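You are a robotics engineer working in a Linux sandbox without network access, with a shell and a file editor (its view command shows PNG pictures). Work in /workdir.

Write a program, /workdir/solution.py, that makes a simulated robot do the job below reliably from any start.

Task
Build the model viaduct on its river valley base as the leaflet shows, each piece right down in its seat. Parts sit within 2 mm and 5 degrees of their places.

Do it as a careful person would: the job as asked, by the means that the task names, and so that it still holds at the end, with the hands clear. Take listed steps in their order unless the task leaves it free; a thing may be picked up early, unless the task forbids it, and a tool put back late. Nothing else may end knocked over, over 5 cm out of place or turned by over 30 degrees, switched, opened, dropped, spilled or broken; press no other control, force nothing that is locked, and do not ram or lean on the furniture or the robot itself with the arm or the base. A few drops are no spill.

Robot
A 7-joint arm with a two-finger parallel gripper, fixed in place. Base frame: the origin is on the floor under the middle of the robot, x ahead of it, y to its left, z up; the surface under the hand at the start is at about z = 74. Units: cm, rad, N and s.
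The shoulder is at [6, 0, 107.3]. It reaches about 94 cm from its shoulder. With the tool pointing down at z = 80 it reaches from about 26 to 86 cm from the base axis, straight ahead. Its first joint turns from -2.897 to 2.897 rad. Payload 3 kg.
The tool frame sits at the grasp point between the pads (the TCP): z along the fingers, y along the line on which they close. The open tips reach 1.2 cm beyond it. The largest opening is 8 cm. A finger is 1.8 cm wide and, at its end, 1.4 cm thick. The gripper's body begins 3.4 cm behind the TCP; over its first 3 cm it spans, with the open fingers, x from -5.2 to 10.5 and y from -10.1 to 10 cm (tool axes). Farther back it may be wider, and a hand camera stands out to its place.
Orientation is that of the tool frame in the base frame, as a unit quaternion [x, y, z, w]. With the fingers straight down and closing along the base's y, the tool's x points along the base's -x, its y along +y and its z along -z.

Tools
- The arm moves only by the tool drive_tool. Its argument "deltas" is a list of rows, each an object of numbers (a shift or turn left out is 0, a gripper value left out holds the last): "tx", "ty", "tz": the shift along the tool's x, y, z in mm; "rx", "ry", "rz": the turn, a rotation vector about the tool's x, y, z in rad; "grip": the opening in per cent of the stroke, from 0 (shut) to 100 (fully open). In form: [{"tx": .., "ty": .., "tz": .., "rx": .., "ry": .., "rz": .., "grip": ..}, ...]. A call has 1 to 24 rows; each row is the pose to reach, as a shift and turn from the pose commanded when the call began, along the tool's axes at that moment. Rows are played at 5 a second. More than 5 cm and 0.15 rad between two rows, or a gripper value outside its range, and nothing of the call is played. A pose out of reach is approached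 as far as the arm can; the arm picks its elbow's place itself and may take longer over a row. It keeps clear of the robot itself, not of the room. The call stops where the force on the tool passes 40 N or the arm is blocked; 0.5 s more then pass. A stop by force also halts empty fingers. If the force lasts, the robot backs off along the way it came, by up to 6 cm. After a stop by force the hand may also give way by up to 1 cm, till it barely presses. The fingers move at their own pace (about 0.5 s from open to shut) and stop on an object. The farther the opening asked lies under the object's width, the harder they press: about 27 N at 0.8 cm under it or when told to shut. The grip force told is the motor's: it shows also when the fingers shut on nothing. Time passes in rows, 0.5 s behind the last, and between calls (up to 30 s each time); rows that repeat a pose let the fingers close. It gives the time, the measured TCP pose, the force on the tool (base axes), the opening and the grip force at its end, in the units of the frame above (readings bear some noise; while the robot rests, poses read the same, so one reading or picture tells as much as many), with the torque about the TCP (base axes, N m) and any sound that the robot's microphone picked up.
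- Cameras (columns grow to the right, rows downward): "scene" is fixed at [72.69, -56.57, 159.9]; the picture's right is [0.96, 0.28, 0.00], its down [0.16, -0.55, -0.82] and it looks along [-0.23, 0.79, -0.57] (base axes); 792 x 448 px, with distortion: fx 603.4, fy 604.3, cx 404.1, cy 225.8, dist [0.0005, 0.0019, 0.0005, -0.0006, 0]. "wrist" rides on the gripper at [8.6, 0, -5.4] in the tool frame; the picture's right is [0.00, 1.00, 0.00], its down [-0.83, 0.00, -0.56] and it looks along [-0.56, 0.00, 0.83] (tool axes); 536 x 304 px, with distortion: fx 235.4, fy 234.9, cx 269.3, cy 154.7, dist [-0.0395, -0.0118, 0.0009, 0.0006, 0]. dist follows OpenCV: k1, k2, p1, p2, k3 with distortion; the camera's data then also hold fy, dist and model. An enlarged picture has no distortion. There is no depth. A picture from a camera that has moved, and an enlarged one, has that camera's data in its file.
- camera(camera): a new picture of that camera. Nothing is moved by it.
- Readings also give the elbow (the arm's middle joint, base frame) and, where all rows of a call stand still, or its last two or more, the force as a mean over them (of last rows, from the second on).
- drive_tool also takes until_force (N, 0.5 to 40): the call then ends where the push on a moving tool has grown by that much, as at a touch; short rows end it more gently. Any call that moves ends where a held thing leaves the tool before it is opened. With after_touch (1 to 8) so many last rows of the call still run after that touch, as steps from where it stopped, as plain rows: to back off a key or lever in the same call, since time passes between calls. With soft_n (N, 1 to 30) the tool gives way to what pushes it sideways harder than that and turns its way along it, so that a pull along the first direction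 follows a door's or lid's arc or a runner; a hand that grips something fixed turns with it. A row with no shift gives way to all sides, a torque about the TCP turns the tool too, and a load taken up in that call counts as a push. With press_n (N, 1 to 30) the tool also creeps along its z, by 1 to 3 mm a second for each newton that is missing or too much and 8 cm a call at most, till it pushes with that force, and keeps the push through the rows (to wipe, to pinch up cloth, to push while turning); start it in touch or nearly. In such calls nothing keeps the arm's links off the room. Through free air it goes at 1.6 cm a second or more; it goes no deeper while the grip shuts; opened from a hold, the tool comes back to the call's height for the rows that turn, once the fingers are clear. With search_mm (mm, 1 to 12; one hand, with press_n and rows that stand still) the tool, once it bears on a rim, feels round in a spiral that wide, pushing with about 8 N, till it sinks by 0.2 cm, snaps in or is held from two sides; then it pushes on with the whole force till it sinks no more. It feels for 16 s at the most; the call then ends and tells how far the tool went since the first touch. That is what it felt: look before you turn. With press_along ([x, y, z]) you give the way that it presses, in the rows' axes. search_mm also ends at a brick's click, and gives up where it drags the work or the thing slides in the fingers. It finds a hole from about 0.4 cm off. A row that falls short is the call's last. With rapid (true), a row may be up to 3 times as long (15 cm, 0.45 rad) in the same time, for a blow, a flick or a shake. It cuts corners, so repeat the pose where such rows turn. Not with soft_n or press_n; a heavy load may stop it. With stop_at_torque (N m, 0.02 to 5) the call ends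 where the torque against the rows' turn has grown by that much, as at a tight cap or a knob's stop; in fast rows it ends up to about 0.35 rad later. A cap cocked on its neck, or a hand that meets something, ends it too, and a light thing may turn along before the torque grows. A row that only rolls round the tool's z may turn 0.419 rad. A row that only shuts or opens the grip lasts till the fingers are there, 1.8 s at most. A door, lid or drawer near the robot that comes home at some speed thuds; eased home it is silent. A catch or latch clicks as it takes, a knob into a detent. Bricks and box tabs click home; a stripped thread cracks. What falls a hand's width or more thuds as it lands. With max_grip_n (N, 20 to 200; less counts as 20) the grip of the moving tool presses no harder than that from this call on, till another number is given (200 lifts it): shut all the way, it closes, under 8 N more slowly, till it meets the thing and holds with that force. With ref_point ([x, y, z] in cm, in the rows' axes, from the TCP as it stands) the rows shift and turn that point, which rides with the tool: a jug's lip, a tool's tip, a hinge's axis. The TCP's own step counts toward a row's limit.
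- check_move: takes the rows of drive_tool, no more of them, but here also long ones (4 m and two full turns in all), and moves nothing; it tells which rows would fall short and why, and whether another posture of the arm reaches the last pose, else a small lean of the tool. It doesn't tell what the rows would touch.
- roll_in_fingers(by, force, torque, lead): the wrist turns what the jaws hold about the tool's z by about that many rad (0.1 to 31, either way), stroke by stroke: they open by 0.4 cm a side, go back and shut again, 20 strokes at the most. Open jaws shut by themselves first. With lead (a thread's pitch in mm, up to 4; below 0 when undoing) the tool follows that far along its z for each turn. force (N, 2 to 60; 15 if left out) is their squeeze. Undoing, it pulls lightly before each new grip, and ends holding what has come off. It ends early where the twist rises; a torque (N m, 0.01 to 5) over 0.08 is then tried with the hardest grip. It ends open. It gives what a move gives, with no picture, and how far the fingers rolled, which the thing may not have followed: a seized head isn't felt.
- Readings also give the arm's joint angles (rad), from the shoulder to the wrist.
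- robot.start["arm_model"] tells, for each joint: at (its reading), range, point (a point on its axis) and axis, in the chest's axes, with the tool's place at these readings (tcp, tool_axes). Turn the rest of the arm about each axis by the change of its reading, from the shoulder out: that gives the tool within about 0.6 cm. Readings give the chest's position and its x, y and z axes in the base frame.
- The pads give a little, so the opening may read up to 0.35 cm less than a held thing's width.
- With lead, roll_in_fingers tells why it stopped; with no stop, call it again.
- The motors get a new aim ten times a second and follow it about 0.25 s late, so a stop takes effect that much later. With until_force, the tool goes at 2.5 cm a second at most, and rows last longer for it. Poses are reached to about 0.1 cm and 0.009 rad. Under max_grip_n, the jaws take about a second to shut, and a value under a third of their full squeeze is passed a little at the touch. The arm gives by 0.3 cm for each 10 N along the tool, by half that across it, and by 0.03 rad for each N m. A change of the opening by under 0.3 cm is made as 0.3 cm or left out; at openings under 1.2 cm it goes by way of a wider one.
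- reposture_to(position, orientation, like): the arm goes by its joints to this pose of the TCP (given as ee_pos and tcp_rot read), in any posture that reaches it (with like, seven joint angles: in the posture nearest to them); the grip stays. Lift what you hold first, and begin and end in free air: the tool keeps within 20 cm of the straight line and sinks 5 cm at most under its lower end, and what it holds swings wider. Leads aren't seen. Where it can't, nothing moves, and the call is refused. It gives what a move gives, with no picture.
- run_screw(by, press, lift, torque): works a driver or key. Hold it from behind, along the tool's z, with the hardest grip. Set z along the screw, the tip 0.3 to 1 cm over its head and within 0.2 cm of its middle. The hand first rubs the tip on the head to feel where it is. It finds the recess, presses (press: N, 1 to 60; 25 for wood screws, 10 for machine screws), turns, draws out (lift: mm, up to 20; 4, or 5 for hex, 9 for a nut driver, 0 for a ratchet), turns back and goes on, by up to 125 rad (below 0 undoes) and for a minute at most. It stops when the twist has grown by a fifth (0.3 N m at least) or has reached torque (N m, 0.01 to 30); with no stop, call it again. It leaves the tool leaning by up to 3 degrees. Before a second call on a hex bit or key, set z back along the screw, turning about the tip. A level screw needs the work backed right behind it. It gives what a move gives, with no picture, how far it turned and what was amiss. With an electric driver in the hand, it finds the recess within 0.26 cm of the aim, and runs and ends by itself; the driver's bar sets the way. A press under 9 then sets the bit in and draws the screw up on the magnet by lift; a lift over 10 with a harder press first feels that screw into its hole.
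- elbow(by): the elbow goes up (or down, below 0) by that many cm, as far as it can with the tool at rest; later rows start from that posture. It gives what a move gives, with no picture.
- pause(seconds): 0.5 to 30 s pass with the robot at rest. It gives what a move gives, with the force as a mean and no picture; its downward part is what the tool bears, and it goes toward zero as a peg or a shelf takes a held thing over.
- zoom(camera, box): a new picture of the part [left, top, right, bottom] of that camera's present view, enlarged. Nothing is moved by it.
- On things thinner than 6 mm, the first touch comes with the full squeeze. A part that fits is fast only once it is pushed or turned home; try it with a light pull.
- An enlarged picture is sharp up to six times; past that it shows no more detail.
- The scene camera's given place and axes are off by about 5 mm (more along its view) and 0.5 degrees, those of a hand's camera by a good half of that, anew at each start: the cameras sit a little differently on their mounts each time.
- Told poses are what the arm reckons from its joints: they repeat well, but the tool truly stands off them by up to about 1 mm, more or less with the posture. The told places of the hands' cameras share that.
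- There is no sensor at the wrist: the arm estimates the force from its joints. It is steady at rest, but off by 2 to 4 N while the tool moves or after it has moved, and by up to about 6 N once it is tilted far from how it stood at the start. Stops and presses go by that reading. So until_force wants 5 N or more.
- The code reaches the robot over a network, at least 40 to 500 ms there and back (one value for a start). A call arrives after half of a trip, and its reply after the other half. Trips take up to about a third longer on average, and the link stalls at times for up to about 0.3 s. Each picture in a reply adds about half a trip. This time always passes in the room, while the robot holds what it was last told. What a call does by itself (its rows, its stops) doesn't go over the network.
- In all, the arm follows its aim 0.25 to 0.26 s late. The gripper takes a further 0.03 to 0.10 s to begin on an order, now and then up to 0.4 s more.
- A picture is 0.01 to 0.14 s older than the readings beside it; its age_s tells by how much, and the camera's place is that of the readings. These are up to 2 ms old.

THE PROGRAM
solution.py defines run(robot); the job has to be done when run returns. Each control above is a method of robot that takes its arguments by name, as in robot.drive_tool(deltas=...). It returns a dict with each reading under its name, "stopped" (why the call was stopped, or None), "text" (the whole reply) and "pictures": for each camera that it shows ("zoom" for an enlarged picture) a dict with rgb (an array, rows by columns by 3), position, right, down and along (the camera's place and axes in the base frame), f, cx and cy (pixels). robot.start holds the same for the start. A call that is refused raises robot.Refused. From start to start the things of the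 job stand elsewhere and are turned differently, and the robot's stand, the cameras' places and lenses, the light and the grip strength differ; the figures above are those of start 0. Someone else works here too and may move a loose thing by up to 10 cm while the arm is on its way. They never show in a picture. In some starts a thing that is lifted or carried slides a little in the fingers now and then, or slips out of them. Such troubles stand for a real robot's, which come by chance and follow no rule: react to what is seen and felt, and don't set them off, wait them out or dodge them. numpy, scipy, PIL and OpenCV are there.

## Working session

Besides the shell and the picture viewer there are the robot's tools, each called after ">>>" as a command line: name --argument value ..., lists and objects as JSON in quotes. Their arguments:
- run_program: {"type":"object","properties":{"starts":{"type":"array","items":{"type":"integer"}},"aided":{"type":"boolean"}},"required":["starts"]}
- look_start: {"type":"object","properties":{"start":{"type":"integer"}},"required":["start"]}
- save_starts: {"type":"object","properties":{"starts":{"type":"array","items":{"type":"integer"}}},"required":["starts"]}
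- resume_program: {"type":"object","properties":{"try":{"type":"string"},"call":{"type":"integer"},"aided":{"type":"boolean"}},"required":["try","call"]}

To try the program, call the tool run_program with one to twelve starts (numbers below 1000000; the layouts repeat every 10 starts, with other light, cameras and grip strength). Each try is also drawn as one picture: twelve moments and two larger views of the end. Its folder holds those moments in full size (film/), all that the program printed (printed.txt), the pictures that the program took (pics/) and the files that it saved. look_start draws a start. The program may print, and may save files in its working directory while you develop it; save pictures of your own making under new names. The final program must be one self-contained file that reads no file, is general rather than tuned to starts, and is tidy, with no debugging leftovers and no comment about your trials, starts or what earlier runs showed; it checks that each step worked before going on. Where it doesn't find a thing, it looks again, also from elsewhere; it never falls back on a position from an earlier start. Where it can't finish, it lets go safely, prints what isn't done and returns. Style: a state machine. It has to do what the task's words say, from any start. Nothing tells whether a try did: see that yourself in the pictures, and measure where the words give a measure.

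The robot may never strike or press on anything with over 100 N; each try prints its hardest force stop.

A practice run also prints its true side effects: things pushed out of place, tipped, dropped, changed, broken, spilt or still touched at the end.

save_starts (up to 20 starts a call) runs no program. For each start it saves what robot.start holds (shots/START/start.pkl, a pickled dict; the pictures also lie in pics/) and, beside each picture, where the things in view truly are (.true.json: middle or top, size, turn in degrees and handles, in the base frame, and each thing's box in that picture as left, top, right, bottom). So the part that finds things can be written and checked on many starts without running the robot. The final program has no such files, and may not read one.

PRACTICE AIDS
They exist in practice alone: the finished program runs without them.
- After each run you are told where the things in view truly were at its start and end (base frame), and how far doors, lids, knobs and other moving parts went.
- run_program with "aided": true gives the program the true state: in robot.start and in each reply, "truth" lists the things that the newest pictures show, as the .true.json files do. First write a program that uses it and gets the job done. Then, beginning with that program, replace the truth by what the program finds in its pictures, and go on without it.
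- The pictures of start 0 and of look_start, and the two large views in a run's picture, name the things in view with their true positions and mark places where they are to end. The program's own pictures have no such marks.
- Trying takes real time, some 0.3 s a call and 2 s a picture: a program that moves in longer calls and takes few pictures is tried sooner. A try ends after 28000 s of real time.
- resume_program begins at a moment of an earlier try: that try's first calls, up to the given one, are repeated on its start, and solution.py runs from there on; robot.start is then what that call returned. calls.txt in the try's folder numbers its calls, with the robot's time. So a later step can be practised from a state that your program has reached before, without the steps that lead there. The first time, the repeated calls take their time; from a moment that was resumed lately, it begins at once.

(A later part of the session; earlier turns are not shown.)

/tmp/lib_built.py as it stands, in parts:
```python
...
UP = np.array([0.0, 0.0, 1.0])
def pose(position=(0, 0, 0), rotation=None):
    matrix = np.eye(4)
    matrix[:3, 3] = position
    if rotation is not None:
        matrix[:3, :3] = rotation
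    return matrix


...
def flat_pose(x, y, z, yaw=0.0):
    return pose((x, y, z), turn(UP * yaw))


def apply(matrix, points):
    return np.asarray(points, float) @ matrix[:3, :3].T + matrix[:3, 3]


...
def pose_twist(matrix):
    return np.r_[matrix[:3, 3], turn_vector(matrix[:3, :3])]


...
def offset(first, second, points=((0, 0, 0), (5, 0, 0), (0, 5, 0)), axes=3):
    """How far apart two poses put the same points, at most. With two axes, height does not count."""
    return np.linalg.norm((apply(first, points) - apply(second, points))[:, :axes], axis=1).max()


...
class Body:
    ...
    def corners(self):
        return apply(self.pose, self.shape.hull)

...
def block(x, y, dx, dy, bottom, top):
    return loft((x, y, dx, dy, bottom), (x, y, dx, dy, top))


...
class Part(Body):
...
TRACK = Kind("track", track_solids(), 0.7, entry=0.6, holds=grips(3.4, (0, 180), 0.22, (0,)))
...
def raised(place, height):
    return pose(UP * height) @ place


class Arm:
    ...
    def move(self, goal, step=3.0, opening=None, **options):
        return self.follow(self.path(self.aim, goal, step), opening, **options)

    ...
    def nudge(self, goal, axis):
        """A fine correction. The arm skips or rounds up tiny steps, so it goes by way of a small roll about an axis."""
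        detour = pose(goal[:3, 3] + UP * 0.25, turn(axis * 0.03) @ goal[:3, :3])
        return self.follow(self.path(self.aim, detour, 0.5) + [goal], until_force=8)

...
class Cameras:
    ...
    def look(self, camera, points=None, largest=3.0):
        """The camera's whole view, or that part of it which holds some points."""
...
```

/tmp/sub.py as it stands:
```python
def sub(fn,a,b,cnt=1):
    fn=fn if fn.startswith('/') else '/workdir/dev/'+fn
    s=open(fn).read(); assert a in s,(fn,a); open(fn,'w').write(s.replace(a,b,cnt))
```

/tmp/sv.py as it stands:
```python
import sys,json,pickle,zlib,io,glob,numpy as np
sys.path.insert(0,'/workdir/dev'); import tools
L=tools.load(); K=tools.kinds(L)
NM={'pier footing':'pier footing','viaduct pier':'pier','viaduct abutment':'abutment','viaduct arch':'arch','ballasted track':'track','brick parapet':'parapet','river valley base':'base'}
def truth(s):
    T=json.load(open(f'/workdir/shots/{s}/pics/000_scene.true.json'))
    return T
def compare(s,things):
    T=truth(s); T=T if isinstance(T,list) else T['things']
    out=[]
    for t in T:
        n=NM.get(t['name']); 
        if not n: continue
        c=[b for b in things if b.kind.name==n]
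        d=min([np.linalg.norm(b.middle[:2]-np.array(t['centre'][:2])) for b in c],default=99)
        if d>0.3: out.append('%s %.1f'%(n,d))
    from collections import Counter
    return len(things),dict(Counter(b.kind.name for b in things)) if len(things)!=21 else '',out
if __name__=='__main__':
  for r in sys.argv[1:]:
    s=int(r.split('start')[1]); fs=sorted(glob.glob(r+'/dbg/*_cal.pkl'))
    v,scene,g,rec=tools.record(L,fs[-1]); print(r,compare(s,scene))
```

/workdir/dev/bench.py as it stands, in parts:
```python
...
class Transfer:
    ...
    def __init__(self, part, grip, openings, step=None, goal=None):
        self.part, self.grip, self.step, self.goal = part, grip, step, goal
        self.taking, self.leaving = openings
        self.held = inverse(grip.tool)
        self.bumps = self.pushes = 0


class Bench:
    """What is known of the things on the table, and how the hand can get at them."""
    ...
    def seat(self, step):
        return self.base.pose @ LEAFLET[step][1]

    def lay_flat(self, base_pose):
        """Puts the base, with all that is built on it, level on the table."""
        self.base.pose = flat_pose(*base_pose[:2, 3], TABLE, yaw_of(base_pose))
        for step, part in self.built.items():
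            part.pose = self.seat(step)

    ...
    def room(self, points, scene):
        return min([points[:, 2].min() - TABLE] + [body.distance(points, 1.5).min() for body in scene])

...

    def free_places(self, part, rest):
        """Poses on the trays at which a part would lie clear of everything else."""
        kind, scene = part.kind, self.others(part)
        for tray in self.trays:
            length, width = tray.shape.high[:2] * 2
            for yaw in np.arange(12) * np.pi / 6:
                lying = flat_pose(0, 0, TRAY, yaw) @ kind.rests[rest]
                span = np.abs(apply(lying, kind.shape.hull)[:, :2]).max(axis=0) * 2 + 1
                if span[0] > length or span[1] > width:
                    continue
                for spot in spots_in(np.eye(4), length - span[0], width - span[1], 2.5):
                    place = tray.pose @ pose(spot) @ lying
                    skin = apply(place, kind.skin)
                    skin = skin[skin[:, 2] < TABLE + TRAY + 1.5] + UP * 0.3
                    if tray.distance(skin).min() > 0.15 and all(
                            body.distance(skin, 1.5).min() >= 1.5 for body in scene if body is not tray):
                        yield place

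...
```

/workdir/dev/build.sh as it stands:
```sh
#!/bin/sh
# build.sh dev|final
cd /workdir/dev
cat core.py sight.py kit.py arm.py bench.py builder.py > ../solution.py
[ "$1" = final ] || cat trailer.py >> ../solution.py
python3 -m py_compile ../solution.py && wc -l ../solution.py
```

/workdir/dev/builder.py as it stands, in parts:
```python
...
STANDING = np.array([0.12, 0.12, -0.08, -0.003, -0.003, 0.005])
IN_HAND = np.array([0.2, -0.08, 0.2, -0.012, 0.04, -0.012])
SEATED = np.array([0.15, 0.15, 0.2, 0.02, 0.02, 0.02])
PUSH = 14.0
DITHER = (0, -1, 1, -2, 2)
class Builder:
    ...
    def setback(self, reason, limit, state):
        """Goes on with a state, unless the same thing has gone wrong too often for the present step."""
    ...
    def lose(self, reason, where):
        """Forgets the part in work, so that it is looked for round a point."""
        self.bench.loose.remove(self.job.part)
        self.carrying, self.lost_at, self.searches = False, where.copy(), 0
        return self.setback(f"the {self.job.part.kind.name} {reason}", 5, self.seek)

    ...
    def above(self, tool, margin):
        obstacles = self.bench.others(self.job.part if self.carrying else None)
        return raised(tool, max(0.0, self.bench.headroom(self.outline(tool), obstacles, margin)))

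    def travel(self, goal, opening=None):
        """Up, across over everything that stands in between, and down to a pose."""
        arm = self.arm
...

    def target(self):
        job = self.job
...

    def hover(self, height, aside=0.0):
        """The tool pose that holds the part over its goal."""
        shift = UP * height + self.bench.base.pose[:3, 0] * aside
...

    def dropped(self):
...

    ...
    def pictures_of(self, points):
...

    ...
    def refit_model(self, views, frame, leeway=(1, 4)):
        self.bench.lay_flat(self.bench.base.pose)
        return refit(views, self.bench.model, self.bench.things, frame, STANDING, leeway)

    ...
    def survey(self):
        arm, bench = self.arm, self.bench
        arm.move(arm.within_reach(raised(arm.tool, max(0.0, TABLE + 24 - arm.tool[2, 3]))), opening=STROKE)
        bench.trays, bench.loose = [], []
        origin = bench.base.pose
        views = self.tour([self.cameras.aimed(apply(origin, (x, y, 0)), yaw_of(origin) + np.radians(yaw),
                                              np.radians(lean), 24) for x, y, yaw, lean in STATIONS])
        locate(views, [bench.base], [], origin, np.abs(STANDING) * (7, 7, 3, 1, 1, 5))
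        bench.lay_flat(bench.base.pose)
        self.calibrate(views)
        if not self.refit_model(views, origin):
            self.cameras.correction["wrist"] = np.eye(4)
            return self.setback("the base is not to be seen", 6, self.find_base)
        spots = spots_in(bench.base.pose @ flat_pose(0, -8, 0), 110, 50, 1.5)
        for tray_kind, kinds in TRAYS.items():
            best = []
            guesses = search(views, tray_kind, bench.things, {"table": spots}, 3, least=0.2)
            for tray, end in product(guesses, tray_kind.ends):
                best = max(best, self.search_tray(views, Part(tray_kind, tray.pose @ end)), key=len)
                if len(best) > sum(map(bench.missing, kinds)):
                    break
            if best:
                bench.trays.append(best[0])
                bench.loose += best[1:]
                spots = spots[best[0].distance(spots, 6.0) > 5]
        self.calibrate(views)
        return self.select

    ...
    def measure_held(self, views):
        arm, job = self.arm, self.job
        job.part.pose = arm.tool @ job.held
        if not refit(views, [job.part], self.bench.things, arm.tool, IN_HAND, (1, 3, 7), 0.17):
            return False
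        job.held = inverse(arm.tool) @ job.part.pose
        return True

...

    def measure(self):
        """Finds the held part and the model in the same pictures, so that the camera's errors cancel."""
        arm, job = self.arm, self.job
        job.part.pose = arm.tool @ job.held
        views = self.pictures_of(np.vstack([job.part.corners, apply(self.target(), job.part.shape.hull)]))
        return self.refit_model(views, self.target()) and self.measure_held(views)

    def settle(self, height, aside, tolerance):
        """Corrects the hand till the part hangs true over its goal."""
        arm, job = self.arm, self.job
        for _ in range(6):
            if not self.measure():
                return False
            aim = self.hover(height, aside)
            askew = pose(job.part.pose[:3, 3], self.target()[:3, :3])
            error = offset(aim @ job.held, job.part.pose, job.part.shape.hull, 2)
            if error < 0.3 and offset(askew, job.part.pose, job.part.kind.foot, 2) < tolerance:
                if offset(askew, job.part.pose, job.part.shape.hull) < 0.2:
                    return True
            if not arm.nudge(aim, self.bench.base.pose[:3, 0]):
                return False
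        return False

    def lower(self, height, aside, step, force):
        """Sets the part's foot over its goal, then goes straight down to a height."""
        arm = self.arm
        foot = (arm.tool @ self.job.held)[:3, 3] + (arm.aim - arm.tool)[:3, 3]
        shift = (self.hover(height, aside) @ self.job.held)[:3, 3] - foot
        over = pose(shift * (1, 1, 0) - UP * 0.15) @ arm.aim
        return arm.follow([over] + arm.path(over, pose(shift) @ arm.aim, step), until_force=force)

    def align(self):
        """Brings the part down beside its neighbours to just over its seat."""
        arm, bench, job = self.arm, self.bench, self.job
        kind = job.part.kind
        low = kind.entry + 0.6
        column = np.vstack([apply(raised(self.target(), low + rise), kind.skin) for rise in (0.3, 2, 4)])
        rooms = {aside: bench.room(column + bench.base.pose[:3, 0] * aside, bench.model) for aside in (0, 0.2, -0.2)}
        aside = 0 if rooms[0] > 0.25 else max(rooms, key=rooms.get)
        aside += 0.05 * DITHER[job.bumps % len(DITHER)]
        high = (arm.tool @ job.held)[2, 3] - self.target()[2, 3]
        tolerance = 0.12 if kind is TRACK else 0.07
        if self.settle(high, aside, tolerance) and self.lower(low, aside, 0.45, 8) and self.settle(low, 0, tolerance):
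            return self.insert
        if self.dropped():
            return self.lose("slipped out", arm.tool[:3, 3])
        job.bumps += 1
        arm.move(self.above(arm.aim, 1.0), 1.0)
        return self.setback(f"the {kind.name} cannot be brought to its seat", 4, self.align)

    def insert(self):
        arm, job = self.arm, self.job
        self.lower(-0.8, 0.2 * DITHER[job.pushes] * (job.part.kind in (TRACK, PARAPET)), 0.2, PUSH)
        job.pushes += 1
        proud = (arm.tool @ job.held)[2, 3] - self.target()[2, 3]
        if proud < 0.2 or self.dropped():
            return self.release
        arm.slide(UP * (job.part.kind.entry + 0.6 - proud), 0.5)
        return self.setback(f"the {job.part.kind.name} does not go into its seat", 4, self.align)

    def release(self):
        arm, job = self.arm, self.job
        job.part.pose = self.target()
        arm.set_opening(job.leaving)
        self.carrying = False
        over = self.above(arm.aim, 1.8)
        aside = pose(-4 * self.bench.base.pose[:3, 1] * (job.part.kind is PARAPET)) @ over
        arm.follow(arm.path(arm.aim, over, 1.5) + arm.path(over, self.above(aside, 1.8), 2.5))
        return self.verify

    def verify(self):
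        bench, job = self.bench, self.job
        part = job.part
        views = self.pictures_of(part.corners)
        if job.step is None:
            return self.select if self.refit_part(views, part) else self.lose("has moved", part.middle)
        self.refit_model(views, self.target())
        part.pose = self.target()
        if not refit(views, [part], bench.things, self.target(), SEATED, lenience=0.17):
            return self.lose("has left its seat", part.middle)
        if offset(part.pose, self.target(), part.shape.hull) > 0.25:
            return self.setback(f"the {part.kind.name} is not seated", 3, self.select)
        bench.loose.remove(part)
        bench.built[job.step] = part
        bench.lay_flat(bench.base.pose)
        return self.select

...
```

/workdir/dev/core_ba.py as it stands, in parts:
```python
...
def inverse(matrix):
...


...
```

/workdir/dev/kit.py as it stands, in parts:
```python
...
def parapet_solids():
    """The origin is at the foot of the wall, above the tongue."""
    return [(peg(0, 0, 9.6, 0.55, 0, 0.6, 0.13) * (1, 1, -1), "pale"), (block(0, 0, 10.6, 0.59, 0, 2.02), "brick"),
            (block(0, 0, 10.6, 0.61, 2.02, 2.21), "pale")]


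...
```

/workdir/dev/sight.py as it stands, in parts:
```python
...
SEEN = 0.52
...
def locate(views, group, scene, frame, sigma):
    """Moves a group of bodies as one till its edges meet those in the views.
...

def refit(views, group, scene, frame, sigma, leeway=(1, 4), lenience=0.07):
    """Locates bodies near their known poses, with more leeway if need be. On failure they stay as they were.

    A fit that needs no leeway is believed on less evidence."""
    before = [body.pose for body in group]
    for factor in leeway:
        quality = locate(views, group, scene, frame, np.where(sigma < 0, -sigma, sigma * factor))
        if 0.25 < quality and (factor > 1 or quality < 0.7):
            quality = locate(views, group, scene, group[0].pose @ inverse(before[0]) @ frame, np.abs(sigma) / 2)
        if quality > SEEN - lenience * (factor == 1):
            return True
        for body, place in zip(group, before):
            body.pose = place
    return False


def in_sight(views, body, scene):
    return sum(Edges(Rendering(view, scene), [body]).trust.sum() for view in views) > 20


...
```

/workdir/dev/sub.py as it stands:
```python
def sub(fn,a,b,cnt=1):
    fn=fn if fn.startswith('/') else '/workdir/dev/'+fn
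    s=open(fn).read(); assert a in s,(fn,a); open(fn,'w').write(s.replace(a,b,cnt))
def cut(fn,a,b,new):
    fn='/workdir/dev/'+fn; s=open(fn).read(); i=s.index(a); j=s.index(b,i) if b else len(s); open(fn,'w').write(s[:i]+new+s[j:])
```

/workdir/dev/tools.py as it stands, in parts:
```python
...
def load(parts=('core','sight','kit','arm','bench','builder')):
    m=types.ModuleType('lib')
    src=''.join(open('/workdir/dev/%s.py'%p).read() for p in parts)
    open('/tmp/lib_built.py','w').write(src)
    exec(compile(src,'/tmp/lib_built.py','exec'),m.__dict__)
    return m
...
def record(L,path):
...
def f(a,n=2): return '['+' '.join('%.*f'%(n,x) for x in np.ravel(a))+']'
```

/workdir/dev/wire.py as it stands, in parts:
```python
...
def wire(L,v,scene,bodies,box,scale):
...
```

View /tmp/m.png

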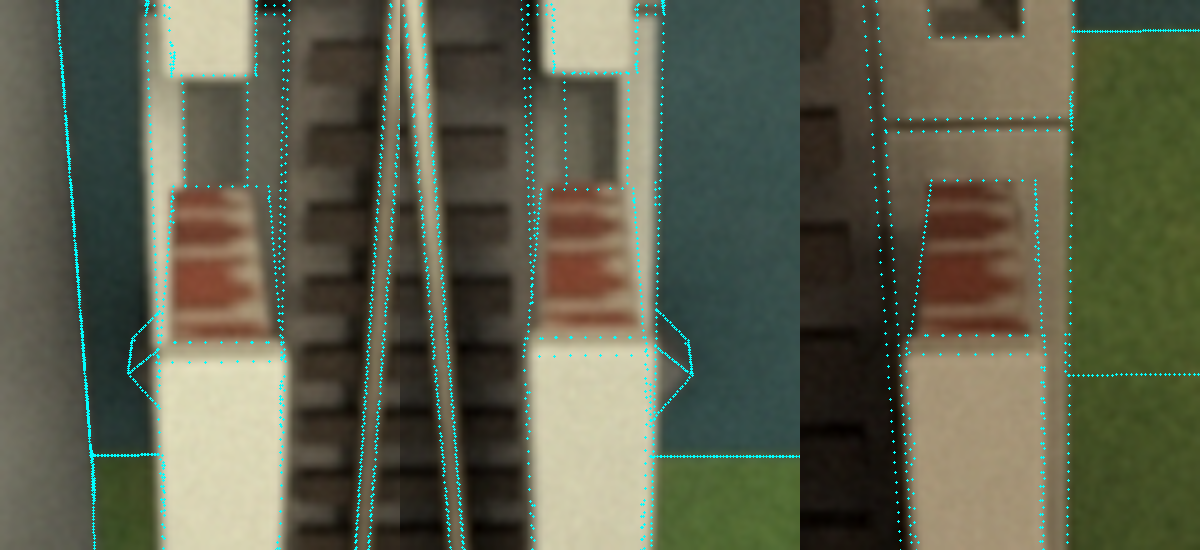

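```bash
cd /workdir/dev; cat > /tmp/p3.py <<'EOF'
import sys; sys.path.insert(0,'/workdir/dev')
from sub import *
sub('kit.py','(block(0, 0, 10.6, 0.59, 0, 2.02), "brick")','(block(0, 0, 10.72, 0.59, 0, 2.02), "brick")')
sub('kit.py','(block(0, 0, 10.6, 0.61, 2.02, 2.21), "pale")','(block(0, 0, 10.72, 0.61, 2.02, 2.21), "pale")')
cut('sight.py','def refit(','def in_sight','''def refit(views, group, scene, frame, sigma, leeway=(1, 4), least=0.45):
    """Locates bodies near their known poses, with more leeway if need be. On failure they stay as they were.

    A fit that needs no leeway is believed on less evidence."""
    before = best = [body.pose for body in group]
    for factor in leeway:
        quality = locate(views, group, scene, frame, np.where(sigma < 0, -sigma, sigma * factor))
        if 0.25 < quality and (factor > 1 or quality < 0.7):
            quality = locate(views, group, scene, group[0].pose @ inverse(before[0]) @ frame, np.abs(sigma) / 2)
        if quality > (least if factor == leeway[0] else max(least, SEEN)):
            least, best = quality + 0.08, [body.pose for body in group]
        for body, place in zip(group, before):
            body.pose = place
        if least > 0.68:
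            break
    for body, place in zip(group, best):
        body.pose = place
    return best is not before


''')
sub('builder.py','IN_HAND, (1, 3, 7), 0.17)','IN_HAND, (1, 3, 7), 0.35)')
sub('builder.py','SEATED, lenience=0.17)','SEATED, least=0.35)')
EOF
python3 /tmp/p3.py; cat > /tmp/t20.py <<'EOF'
import sys; sys.path.insert(0,'/workdir/dev'); import tools, numpy as np
from tools import f
L=tools.load()
for path in ('018_start5/dbg/115','018_start5/dbg/119','018_start5/dbg/123','018_start5/dbg/178','018_start5/dbg/189','018_start27/dbg/130','018_start27/dbg/134','018_start27/dbg/146','014_start4/dbg/032','014_start4/dbg/044','014_start4/dbg/056'):
    out=[]
    for sig in ([.08,.06,.2,.012,.012,.012],[.2,.06,.3,.012,.05,.012],[.3,.06,.6,.012,.12,.012]):
        v,scene,g,r=tools.record(L,f'/workdir/runs/{path}.pkl')
        b=g[0].pose.copy(); fr=r['frame']
        q=L.locate(v,g,scene,fr,np.array(sig))
        q2=L.locate(v,g,scene,g[0].pose@L.inverse(b)@fr,np.array([.04,.03,.1,.006,.006,.006]))
        tw=L.pose_twist(L.inverse(fr)@g[0].pose@L.inverse(b)@fr)
        foot=(L.inverse(fr)@g[0].pose)[:3,3]-(L.inverse(fr)@b)[:3,3]
        out.append('%.2f/%.2f %s %.1f'%(q,q2,f(foot),np.degrees(tw[4])))
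    print(path[4:].replace('/dbg',''),' | '.join(out))
EOF
python3 /tmp/t20.py
```

```text
start5/115 0.69/0.69 [0.01 0.10 -0.07] -0.1 | 0.32/0.34 [0.16 0.11 -0.10] -0.3 | 0.69/0.69 [0.02 0.10 -0.14] -0.4
start5/119 0.40/0.50 [0.01 0.01 0.19] -0.2 | 0.27/0.38 [-0.21 0.00 0.06] -2.2 | 0.46/0.60 [-0.26 0.00 -0.05] -5.3
start5/123 0.47/0.49 [-0.01 0.00 -0.11] 0.0 | 0.52/0.51 [-0.25 0.01 -0.11] -3.0 | 0.52/0.60 [-0.20 0.00 -0.32] -3.7
start5/178 0.71/0.68 [0.01 0.01 -0.07] -0.1 | 0.67/0.70 [0.01 0.01 -0.11] -0.3 | 0.70/0.68 [0.01 0.02 -0.15] -0.6
start5/189 0.25/0.42 [-0.02 0.01 -0.07] 0.1 | 0.29/0.29 [-0.05 0.01 -0.05] 0.5 | 0.25/0.24 [-0.02 0.00 -0.01] 0.3
start27/130 0.53/0.54 [0.01 0.02 0.02] 0.1 | 0.56/0.55 [0.02 0.01 0.06] 0.4 | 0.54/0.56 [0.01 0.01 0.06] 0.4
start27/134 0.42/0.42 [-0.04 -0.00 -0.03] -0.3 | 0.41/0.41 [-0.07 -0.00 -0.04] -0.6 | 0.41/0.41 [-0.07 -0.00 -0.06] -0.7
start27/146 0.28/0.37 [0.01 0.01 -0.02] 0.0 | 0.38/0.37 [-0.14 -0.00 0.00] -1.7 | 0.38/0.37 [-0.15 0.00 -0.03] -2.2
start4/032 0.50/0.52 [-0.02 0.05 -0.09] -0.0 | 0.51/0.60 [-0.05 0.04 -0.22] -1.2 | 0.47/0.59 [-0.04 0.03 -0.23] -1.1
start4/044 0.51/0.52 [-0.03 -0.04 -0.10] 0.1 | 0.50/0.52 [-0.05 -0.03 -0.05] 0.2 | 0.51/0.51 [-0.05 -0.03 -0.04] 0.2
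start4/056 0.56/0.57 [-0.03 -0.02 -0.00] -0.2 | 0.53/0.54 [-0.06 -0.02 0.01] -0.5 | 0.55/0.54 [-0.08 -0.01 0.02] -0.6
```

```bash
cd /workdir/dev; cat > /tmp/p4.py <<'EOF'
import sys; sys.path.insert(0,'/workdir/dev')
from sub import *
sub('builder.py','IN_HAND = np.array([0.2, -0.08, 0.2, -0.012, 0.04, -0.012])','IN_HAND = np.array([0.08, -0.07, 0.2, -0.012, 0.015, -0.012])')
sub('builder.py','''        self.bench.lay_flat(self.bench.base.pose)
        return refit(views, self.bench.model,''','''        return refit(views, self.bench.model,''')
sub('builder.py','''        if not refit(views, [job.part], self.bench.things, arm.tool, IN_HAND, (1, 3, 7), 0.35):
            return False
        job.held = inverse(arm.tool) @ job.part.pose
''','''        leeway = (8, 3.5, 1) if job.shaken else (1, 3.5, 8)
        if not refit(views, [job.part], self.bench.things, arm.tool, IN_HAND, leeway, 0.35):
            return False
        job.held, job.shaken = inverse(arm.tool) @ job.part.pose, False
''')
sub('bench.py','''        self.bumps = self.pushes = 0
''','''        self.bumps = self.pushes = 0
        self.shaken = False
''')
cut('builder.py','    def measure(self):','    def lower(','''    def measure(self):
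        """Finds the held part and the model in the same pictures, so that the camera's errors cancel."""
        arm, job = self.arm, self.job
        job.part.pose = arm.tool @ job.held
        views = self.pictures_of(np.vstack([job.part.corners, apply(self.target(), job.part.shape.hull)]))
        return self.refit_model(views, self.target()) & self.measure_held(views)

    def settle(self, height, aside):
        """Corrects the hand till the part hangs true over its goal."""
        arm, job = self.arm, self.job
        for _ in range(6):
            aim = self.hover(height, aside)
            askew = pose(job.part.pose[:3, 3], self.target()[:3, :3])
            if (offset(aim @ job.held, job.part.pose, job.part.shape.hull, 2) < 0.3
                    and offset(askew, job.part.pose, job.part.shape.hull) < 0.2
                    and offset(askew, job.part.pose, job.part.kind.foot, 2) < 0.055 + job.part.shape.radius / 300):
                break
            if not arm.nudge(aim, self.bench.base.pose[:3, 0]):
                return False
            self.measure()
        return True

''')
cut('builder.py','    def align(self):','    def insert(','''    def align(self):
        """Brings the part down to just over its seat, and measures before each narrow place."""
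        arm, bench, job = self.arm, self.bench, self.job
        bench.lay_flat(bench.base.pose)
        if not self.measure():
            return self.setback(f"the {job.part.kind.name} is not to be seen over its seat", 3, self.look_aside)
        stops = bench.way_down(job.part.kind, self.target(), job.part.pose[2, 3] - self.target()[2, 3])
        dither = 0.05 * DITHER[job.bumps % len(DITHER)]
        for (height, aside), (lower, _) in zip(stops, stops[1:]):
            if not (self.settle(height, aside + dither) and self.lower(lower, aside + dither, 0.45, 7)):
                job.bumps += 1
                return self.back_off(f"the {job.part.kind.name} meets something over its seat")
            self.measure()
        self.settle(*stops[-1])
        return self.insert

    def back_off(self, reason):
        arm, job = self.arm, self.job
        arm.move(self.above(arm.aim, 1.0), 1.0)
        if self.dropped():
            return self.lose("slipped out", arm.tool[:3, 3])
        job.shaken = True
        return self.setback(reason, 6, self.align)

    def look_aside(self):
        """Looks at the model and the held part from elsewhere, and comes back."""
        arm, job = self.arm, self.job
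        self.travel(raised(pose(-6 * self.bench.base.pose[:3, 1]) @ arm.aim, 3))
        if self.dropped():
            return self.lose("slipped out", arm.tool[:3, 3])
        views = [self.cameras.look("wrist")]
        self.refit_model(views, self.target(), (1, 4, 15))
        self.measure_held(views)
        return self.carry

''')
cut('builder.py','    def insert(','    def release(','''    def insert(self):
        arm, job = self.arm, self.job
        self.lower(-0.8, 0.15 * DITHER[job.pushes % len(DITHER)] * (job.part.kind is TRACK), 0.2, PUSH)
        job.pushes += 1
        if (arm.tool @ job.held)[2, 3] - self.target()[2, 3] < 0.2 or self.dropped():
            return self.release
        return self.back_off(f"the {job.part.kind.name} does not go into its seat")

''')
sub('builder.py','''        self.refit_model(views, self.target())
        part.pose = self.target()''','''        bench.lay_flat(bench.base.pose)
        self.refit_model(views, self.target())
        part.pose = self.target()''')
sub('bench.py','''    def free_places(''','''    def way_down(self, kind, seat, height):
        """Where to stop between a height and a seat: heights, and shifts along the viaduct away from a neighbour."""
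        low = kind.entry + 0.6
        levels = np.arange(height, low, -0.15)
        rooms = {aside: np.array([self.room(apply(pose(UP * level + self.base.pose[:3, 0] * aside) @ seat, kind.skin),
                                            self.model) for level in np.r_[levels, low]]) for aside in (0, 0.2, -0.2)}
        aside = 0 if rooms[0].min() > 0.25 else max(rooms, key=lambda aside: rooms[aside].min())
        gates = levels[rooms[aside][:-1] < 0.15] + 0.3
        return [(height, aside)] + [(gate, aside) for gate in gates[:1] if gate < height - 0.3] + [(low, 0)]

    def free_places(''')
EOF
python3 /tmp/p4.py; sh build.sh dev; sed -i 's/if b.job: b.job.__dict__.setdefault.*/if b.job: [b.job.__dict__.setdefault(k,0) for k in ("bumps","pushes","shaken")]/' devhook.py
cat > /tmp/t21.py <<'EOF'
import sys,time; sys.path.insert(0,'/workdir/dev'); import tools, numpy as np
L=tools.load(); b=L.Bench(None); b.base=L.Part(L.BASE,L.flat_pose(45,58,74,-0.8))
for step,(k,s) in enumerate(L.LEAFLET):
    top=max(p.corners[:,2].max() for p in b.model)
    t=time.time(); print(step,k.name,np.round(b.way_down(k,b.seat(step),max(top+1.6-b.seat(step)[2,3],2)),2).tolist(),'%.1f'%(time.time()-t)); b.built[step]=L.Part(k,b.seat(step))
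EOF
python3 /tmp/t21.py
```

```text
1487 ../solution.py
0 pier footing [[4.59, 0.0], [1.4, 0.0]] 0.0
1 pier footing [[4.59, 0.0], [1.4, 0.0]] 0.0
2 pier [[2.39, 0.0], [1.4, 0.0]] 0.0
3 pier [[7.69, 0.0], [1.4, 0.0]] 0.0
4 abutment [[7.69, 0.0], [1.4, 0.0]] 0.0
5 abutment [[16.19, 0.0], [1.4, 0.0]] 0.1
6 arch [[10.71, 0.2], [1.2, 0.0]] 0.1
7 arch [[10.71, -0.2], [1.2, 0.0]] 0.1
8 arch [[10.71, 0.0], [6.96, 0.0], [1.2, 0.0]] 0.1
9 track [[4.11, 0.0], [1.2, 0.0]] 0.0
10 parapet [[4.11, 0.2], [1.2, 0.0]] 0.0
11 parapet [[4.11, -0.2], [1.2, 0.0]] 0.0
12 parapet [[4.11, 0.0], [2.61, 0.0], [1.2, 0.0]] 0.0
13 parapet [[4.11, 0.2], [1.2, 0.0]] 0.0
14 parapet [[4.11, -0.2], [1.2, 0.0]] 0.0
15 parapet [[4.11, 0.0], [2.61, 0.0], [1.2, 0.0]] 0.0
16 hut [[16.19, 0.0], [1.3, 0.0]] 0.1
```

```bash
cd /workdir; echo '{"overlay":0,"record":1,"joints":1,"max_setbacks":9}' > dev/cfg.json
df -h /workdir | tail -1; du -sh runs
```

```text
/dev/vda        252G  3.3G   78G   4% /
1.7G	runs
```

>>> run_program --starts '[30,31,32,33,34,36]'

```text
start 30: the program ran to its end; ended at 462 s after 286 calls; force stops 0; side effects: via parapet3 is still touched; picture: runs/019_start30/film.png
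truly, at the start (base frame, cm): river valley base middle [45.3, 58.7, 76.2], turned -52.0 degrees; pier footing middle [53.0, 22.7, 76.1], turned -39.0 degrees; viaduct pier middle [61.0, 29.5, 77.6], turned -39.0 degrees; viaduct abutment middle [66.6, 37.8, 81.9], turned -39.0 degrees; pier footing middle [57.8, 18.8, 76.1], turned -39.0 degrees; viaduct pier middle [67.2, 24.5, 77.6], turned -39.0 degrees; viaduct abutment middle [73.8, 32.0, 81.9], turned -39.0 degrees; viaduct arch middle [4.5, 73.5, 77.9], turned -59.0 degrees; viaduct arch middle [13.5, 78.8, 77.9], turned -59.0 degrees; viaduct arch middle [22.4, 84.1, 77.9], turned -59.0 degrees; ballasted track middle [29.0, 43.1, 75.2], turned -45.0 degrees; brick parapet middle [22.8, 56.7, 76.0], turned -45.0 degrees; brick parapet middle [32.7, 46.8, 76.0], turned -45.0 degrees; brick parapet middle [42.6, 36.9, 76.0], turned -45.0 degrees; brick parapet middle [25.3, 59.3, 76.0], turned -45.0 degrees; brick parapet middle [35.2, 49.4, 76.0], turned -45.0 degrees
truly, at the end (base frame, cm): river valley base middle [45.3, 58.7, 76.2], turned -52.0 degrees; pier footing middle [43.5, 64.1, 76.9], turned -52.0 degrees; viaduct pier middle [43.5, 64.1, 80.6], turned -52.0 degrees; viaduct abutment middle [36.1, 73.5, 84.9], turned 128.0 degrees; pier footing middle [50.2, 55.7, 76.9], turned -51.0 degrees; viaduct pier middle [50.2, 55.7, 80.6], turned -51.0 degrees; viaduct abutment middle [57.6, 46.4, 84.9], turned -52.0 degrees; viaduct arch middle [40.2, 68.4, 86.4], turned -52.0 degrees; viaduct arch middle [53.6, 51.5, 86.4], turned -52.0 degrees; viaduct arch middle [46.9, 59.9, 86.4], turned -52.0 degrees; ballasted track middle [46.9, 59.9, 90.3], turned -52.0 degrees; brick parapet middle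 [42.0, 69.8, 90.5], turned -52.0 degrees; brick parapet middle [32.7, 46.8, 76.0], turned -45.0 degrees; brick parapet middle [42.6, 36.9, 76.0], turned -45.0 degrees; brick parapet middle [42.2, 69.5, 95.1], turned -51.0 degrees; brick parapet middle [35.2, 49.4, 76.0], turned -45.0 degrees
Giving up: the parapet meets something over its seat.
built 10 calls 286 clock 462 real 802 10:the parapet does not go into its seat; 10:the parapet does not go into its seat; 10:the parapet has left its seat; 10:the parapet meets something over its seat; 10:the parapet meets something over its seat; 10:the parapet meets something over its seat; 10:the parapet meets something over its seat; 10:the parapet meets something over its seat; 10:the parapet meets something over its seat; 10:the parapet meets something over its seat

start 31: the program ran to its end; ended at 557 s after 345 calls; force stops 0; side effects: none; picture: runs/019_start31/film.png
truly, at the start (base frame, cm): river valley base middle [44.2, 58.6, 76.2], turned -50.0 degrees; pier footing middle [51.0, 24.0, 76.1], turned -44.0 degrees; viaduct pier middle [59.6, 30.0, 77.6], turned -44.0 degrees; viaduct abutment middle [66.0, 37.8, 81.9], turned -44.0 degrees; pier footing middle [55.5, 19.7, 76.1], turned -44.0 degrees; viaduct pier middle [65.4, 24.5, 77.6], turned -44.0 degrees; viaduct abutment middle [72.6, 31.4, 81.9], turned -44.0 degrees; viaduct arch middle [5.2, 72.2, 77.9], turned -54.0 degrees; viaduct arch middle [13.6, 78.4, 77.9], turned -54.0 degrees; viaduct arch middle [22.0, 84.6, 77.9], turned -54.0 degrees; ballasted track middle [29.5, 41.9, 75.2], turned -45.0 degrees; brick parapet middle [23.2, 55.5, 76.0], turned -45.0 degrees; brick parapet middle [33.1, 45.6, 76.0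], turned -45.0 degrees; brick parapet middle [43.0, 35.7, 76.0], turned -45.0 degrees; brick parapet middle [25.8, 58.0, 76.0], turned -45.0 degrees; brick parapet middle [35.7, 48.1, 76.0], turned -45.0 degrees
truly, at the end (base frame, cm): river valley base middle [44.2, 58.6, 76.2], turned -50.0 degrees; pier footing middle [49.2, 55.7, 76.9], turned -50.0 degrees; viaduct abutment middle [56.8, 46.6, 84.9], turned -50.0 degrees; ballasted track middle [45.8, 59.8, 90.3], turned -50.0 degrees; lineside hut middle [57.8, 17.3, 76.5], turned -41.0 degrees; pier board middle [62.1, 26.9, 74.3], turned -44.0 degrees; parapet board middle [32.3, 44.7, 74.6], turned -45.0 degrees
Giving up: no hut can be taken.
Not done: 1 x hut
built 16 calls 345 clock 556 real 959 8:the arch meets something over its seat; 15:the parapet meets something over its seat; 16:the hut slipped out; 16:no hut can be taken

start 32: the program ran to its end; ended at 352 s after 200 calls; force stops 0; side effects: none; picture: runs/019_start32/film.png
truly, at the start (base frame, cm): river valley base middle [44.6, 60.1, 76.2], turned -41.0 degrees; pier footing middle [50.1, 22.7, 76.1], turned -42.0 degrees; viaduct pier middle [58.5, 28.9, 77.6], turned -42.0 degrees; viaduct abutment middle [64.6, 36.9, 81.9], turned -42.0 degrees; pier footing middle [54.7, 18.5, 76.1], turned -42.0 degrees; viaduct pier middle [64.4, 23.5, 77.6], turned -42.0 degrees; viaduct abutment middle [71.4, 30.7, 81.9], turned -42.0 degrees; viaduct arch middle [6.4, 68.5, 77.9], turned -40.0 degrees; viaduct arch middle [13.1, 76.4, 77.9], turned -40.0 degrees; viaduct arch middle [19.9, 84.4, 77.9], turned -40.0 degrees; ballasted track middle [29.4, 42.0, 75.2], turned -39.0 degrees; brick parapet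 middle [21.7, 54.9, 76.0], turned -39.0 degrees; brick parapet middle [32.6, 46.1, 76.0], turned -39.0 degrees; brick parapet middle [43.5, 37.3, 76.0], turned -39.0 degrees; brick parapet middle [24.0, 57.7, 76.0], turned -39.0 degrees; brick parapet middle [34.9, 48.9, 76.0], turned -39.0 degrees
truly, at the end (base frame, cm): river valley base middle [44.6, 60.1, 76.2], turned -41.0 degrees; pier footing middle [41.8, 65.2, 76.9], turned -41.0 degrees; viaduct pier middle [41.8, 65.1, 80.6], turned -41.0 degrees; viaduct abutment middle [32.8, 73.0, 84.9], turned 139.0 degrees; pier footing middle [49.9, 58.0, 76.9], turned -41.0 degrees; viaduct pier middle [50.0, 58.0, 80.6], turned -41.0 degrees; viaduct abutment middle [59.0, 50.2, 84.9], turned -41.0 degrees; viaduct arch middle [37.8, 68.7, 86.4], turned -41.0 degrees; viaduct arch middle [54.0, 54.5, 86.4], turned 139.0 degrees; viaduct arch middle [45.9, 61.6, 86.4], turned -41.0 degrees; ballasted track middle [46.0, 61.6, 90.3], turned -41.0 degrees; brick parapet middle [21.7, 54.9, 76.0], turned -39.0 degrees; brick parapet middle [32.6, 46.1, 76.0], turned -39.0 degrees; brick parapet middle [43.5, 37.3, 76.0], turned -39.0 degrees; brick parapet middle [24.0, 57.7, 76.0], turned -39.0 degrees; brick parapet middle [34.9, 48.9, 76.0], turned -39.0 degrees
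Giving up: no track can be taken.
Not done: 1 x track, 6 x parapet, 1 x hut
built 9 calls 200 clock 352 real 559 9:the track is not seated; 9:no track can be taken

start 33: the program ran to its end; ended at 544 s after 325 calls; force stops 0; side effects: none; picture: runs/019_start33/film.png
truly, at the start (base frame, cm): river valley base middle [44.4, 58.6, 76.2], turned -47.0 degrees; pier footing middle [52.0, 26.1, 76.1], turned -48.0 degrees; viaduct pier middle [61.0, 31.5, 77.6], turned -48.0 degrees; viaduct abutment middle [67.9, 38.7, 81.9], turned -48.0 degrees; pier footing middle [56.1, 21.5, 76.1], turned -48.0 degrees; viaduct pier middle [66.3, 25.5, 77.6], turned -48.0 degrees; viaduct abutment middle [74.1, 31.9, 81.9], turned -48.0 degrees; viaduct arch middle [4.7, 70.9, 77.9], turned -48.0 degrees; viaduct arch middle [12.4, 77.9, 77.9], turned -48.0 degrees; viaduct arch middle [20.1, 84.9, 77.9], turned -48.0 degrees; ballasted track middle [29.3, 43.7, 75.2], turned -46.0 degrees; brick parapet middle [23.4, 57.5, 76.0], turned -46.0 degrees; brick parapet middle [33.1, 47.3, 76.0], turned -46.0 degrees; brick parapet middle [42.8, 37.2, 76.0], turned -46.0 degrees; brick parapet middle [26.1, 59.9, 76.0], turned -46.0 degrees; brick parapet middle [35.7, 49.8, 76.0], turned -46.0 degrees
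truly, at the end (base frame, cm): river valley base middle [44.4, 58.6, 76.2], turned -47.0 degrees; pier footing middle [42.2, 63.9, 76.9], turned -47.0 degrees; viaduct pier middle [42.2, 63.9, 80.6], turned -47.0 degrees; viaduct abutment middle [34.1, 72.6, 84.9], turned 133.0 degrees; pier footing middle [49.6, 56.0, 76.9], turned -47.0 degrees; viaduct pier middle [49.6, 56.0, 80.6], turned -47.0 degrees; viaduct abutment middle [57.6, 47.2, 84.9], turned -47.0 degrees; viaduct arch middle [38.6, 67.9, 86.4], turned -47.0 degrees; viaduct arch middle [53.3, 52.0, 86.4], turned -47.0 degrees; viaduct arch middle [45.9, 59.9, 86.4], turned -47.0 degrees; ballasted track middle [45.9, 59.9, 90.3], turned -47.0 degrees; brick parapet middle [40.3, 69.4, 90.5], turned -47.0 degrees; brick parapet middle [47.7, 61.5, 90.5], turned -47.0 degrees; brick parapet middle [51.6, 50.4, 90.5], turned -47.0 degrees; brick parapet middle [55.0, 53.6, 90.5], turned -47.0 degrees; brick parapet middle [36.9, 66.3, 90.5], turned -47.0 degrees
The viaduct is built.
built 17 calls 325 clock 544 real 924

start 34: the program ran to its end; ended at 515 s after 278 calls; force stops 0; side effects: via parapet0 is still touched; picture: runs/019_start34/film.png
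truly, at the start (base frame, cm): river valley base middle [45.0, 59.3, 76.2], turned -50.0 degrees; pier footing middle [52.2, 21.7, 76.1], turned -36.0 degrees; viaduct pier middle [59.9, 28.9, 77.6], turned -36.0 degrees; viaduct abutment middle [65.2, 37.4, 81.9], turned -36.0 degrees; pier footing middle [57.3, 18.1, 76.1], turned -36.0 degrees; viaduct pier middle [66.4, 24.2, 77.6], turned -36.0 degrees; viaduct abutment middle [72.6, 32.0, 81.9], turned -36.0 degrees; viaduct arch middle [0.8, 75.9, 77.9], turned -63.0 degrees; viaduct arch middle [10.1, 80.6, 77.9], turned -63.0 degrees; viaduct arch middle [19.3, 85.4, 77.9], turned -63.0 degrees; ballasted track middle [28.1, 43.9, 75.2], turned -49.0 degrees; brick parapet middle [22.8, 57.8, 76.0], turned -49.0 degrees; brick parapet middle [32.0, 47.3, 76.0], turned -49.0 degrees; brick parapet middle [41.2, 36.7, 76.0], turned -49.0 degrees; brick parapet middle [25.5, 60.2, 76.0], turned -49.0 degrees; brick parapet middle [34.7, 49.6, 76.0], turned -49.0 degrees
truly, at the end (base frame, cm): river valley base middle [45.0, 59.4, 76.2], turned -50.0 degrees; pier footing middle [43.1, 64.8, 76.9], turned -50.0 degrees; viaduct pier middle [43.1, 64.8, 80.6], turned -50.0 degrees; viaduct abutment middle [35.5, 73.9, 84.9], turned 130.0 degrees; pier footing middle [50.1, 56.5, 76.9], turned -50.0 degrees; viaduct pier middle [50.1, 56.5, 80.6], turned -50.0 degrees; viaduct abutment middle [57.7, 47.4, 84.9], turned -50.0 degrees; viaduct arch middle [39.6, 68.9, 86.4], turned -50.0 degrees; viaduct arch middle [53.6, 52.4, 86.4], turned -50.0 degrees; viaduct arch middle [46.6, 60.7, 86.4], turned -50.0 degrees; ballasted track middle [46.6, 60.7, 90.3], turned -50.0 degrees; brick parapet middle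 [41.5, 70.2, 94.1], turned -50.0 degrees; brick parapet middle [32.0, 47.3, 76.0], turned -49.0 degrees; brick parapet middle [41.2, 36.7, 76.0], turned -49.0 degrees; brick parapet middle [25.5, 60.2, 76.0], turned -49.0 degrees; brick parapet middle [34.7, 49.6, 76.0], turned -49.0 degrees
Giving up: the parapet does not go into its seat.
Not done: 6 x parapet, 1 x hut
built 10 calls 278 clock 514 real 867 8:the arch meets something over its seat; 10:the parapet does not go into its seat; 10:the parapet does not go into its seat; 10:the parapet does not go into its seat; 10:the parapet does not go into its seat; 10:the parapet does not go into its seat; 10:the parapet does not go into its seat; 10:the parapet does not go into its seat

start 36: the program ran to its end; ended at 650 s after 348 calls; force stops 0; side effects: none; picture: runs/019_start36/film.png
truly, at the start (base frame, cm): river valley base middle [44.6, 59.4, 76.2], turned -41.0 degrees; pier footing middle [49.9, 24.9, 76.1], turned -47.0 degrees; viaduct pier middle [58.8, 30.4, 77.6], turned -47.0 degrees; viaduct abutment middle [65.6, 37.8, 81.9], turned -47.0 degrees; pier footing middle [54.1, 20.3, 76.1], turned -47.0 degrees; viaduct pier middle [64.3, 24.5, 77.6], turned -47.0 degrees; viaduct abutment middle [71.9, 31.1, 81.9], turned -47.0 degrees; viaduct arch middle [6.7, 72.3, 77.9], turned -50.0 degrees; viaduct arch middle [14.6, 79.0, 77.9], turned -50.0 degrees; viaduct arch middle [22.6, 85.8, 77.9], turned -50.0 degrees; ballasted track middle [29.0, 43.1, 75.2], turned -45.0 degrees; brick parapet middle [22.8, 56.7, 76.0], turned -45.0 degrees; brick parapet middle [32.7, 46.8, 76.0], turned -45.0 degrees; brick parapet middle [42.6, 36.9, 76.0], turned -45.0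 degrees; brick parapet middle [25.3, 59.3, 76.0], turned -45.0 degrees; brick parapet middle [35.2, 49.4, 76.0], turned -45.0 degrees
truly, at the end (base frame, cm): river valley base middle [44.6, 59.5, 76.2], turned -41.0 degrees; pier footing middle [41.9, 64.5, 76.9], turned -41.0 degrees; viaduct pier middle [41.9, 64.5, 80.6], turned -41.0 degrees; viaduct abutment middle [32.9, 72.4, 84.9], turned 139.0 degrees; pier footing middle [50.0, 57.4, 76.9], turned -41.0 degrees; viaduct pier middle [50.0, 57.4, 80.6], turned -41.0 degrees; viaduct abutment middle [58.9, 49.5, 84.9], turned -41.0 degrees; viaduct arch middle [37.8, 68.1, 86.4], turned -41.0 degrees; viaduct arch middle [46.0, 61.0, 86.4], turned -41.0 degrees; viaduct arch middle [54.1, 53.9, 86.4], turned 139.0 degrees; ballasted track middle [46.0, 60.9, 90.3], turned -41.0 degrees; brick parapet middle [39.4, 69.8, 90.5], turned -41.0 degrees; brick parapet middle [47.5, 62.7, 90.5], turned -41.0 degrees; brick parapet middle [52.5, 52.2, 90.5], turned -41.0 degrees; brick parapet middle [55.6, 55.6, 90.5], turned 139.0 degrees; brick parapet middle [36.3, 66.3, 90.5], turned -41.0 degrees
Giving up: no hut can be taken.
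Not done: 1 x hut
built 16 calls 348 clock 650 real 1008 1:the pier footing is not where it was; 7:the arch slipped out; 16:no hut can be taken
```

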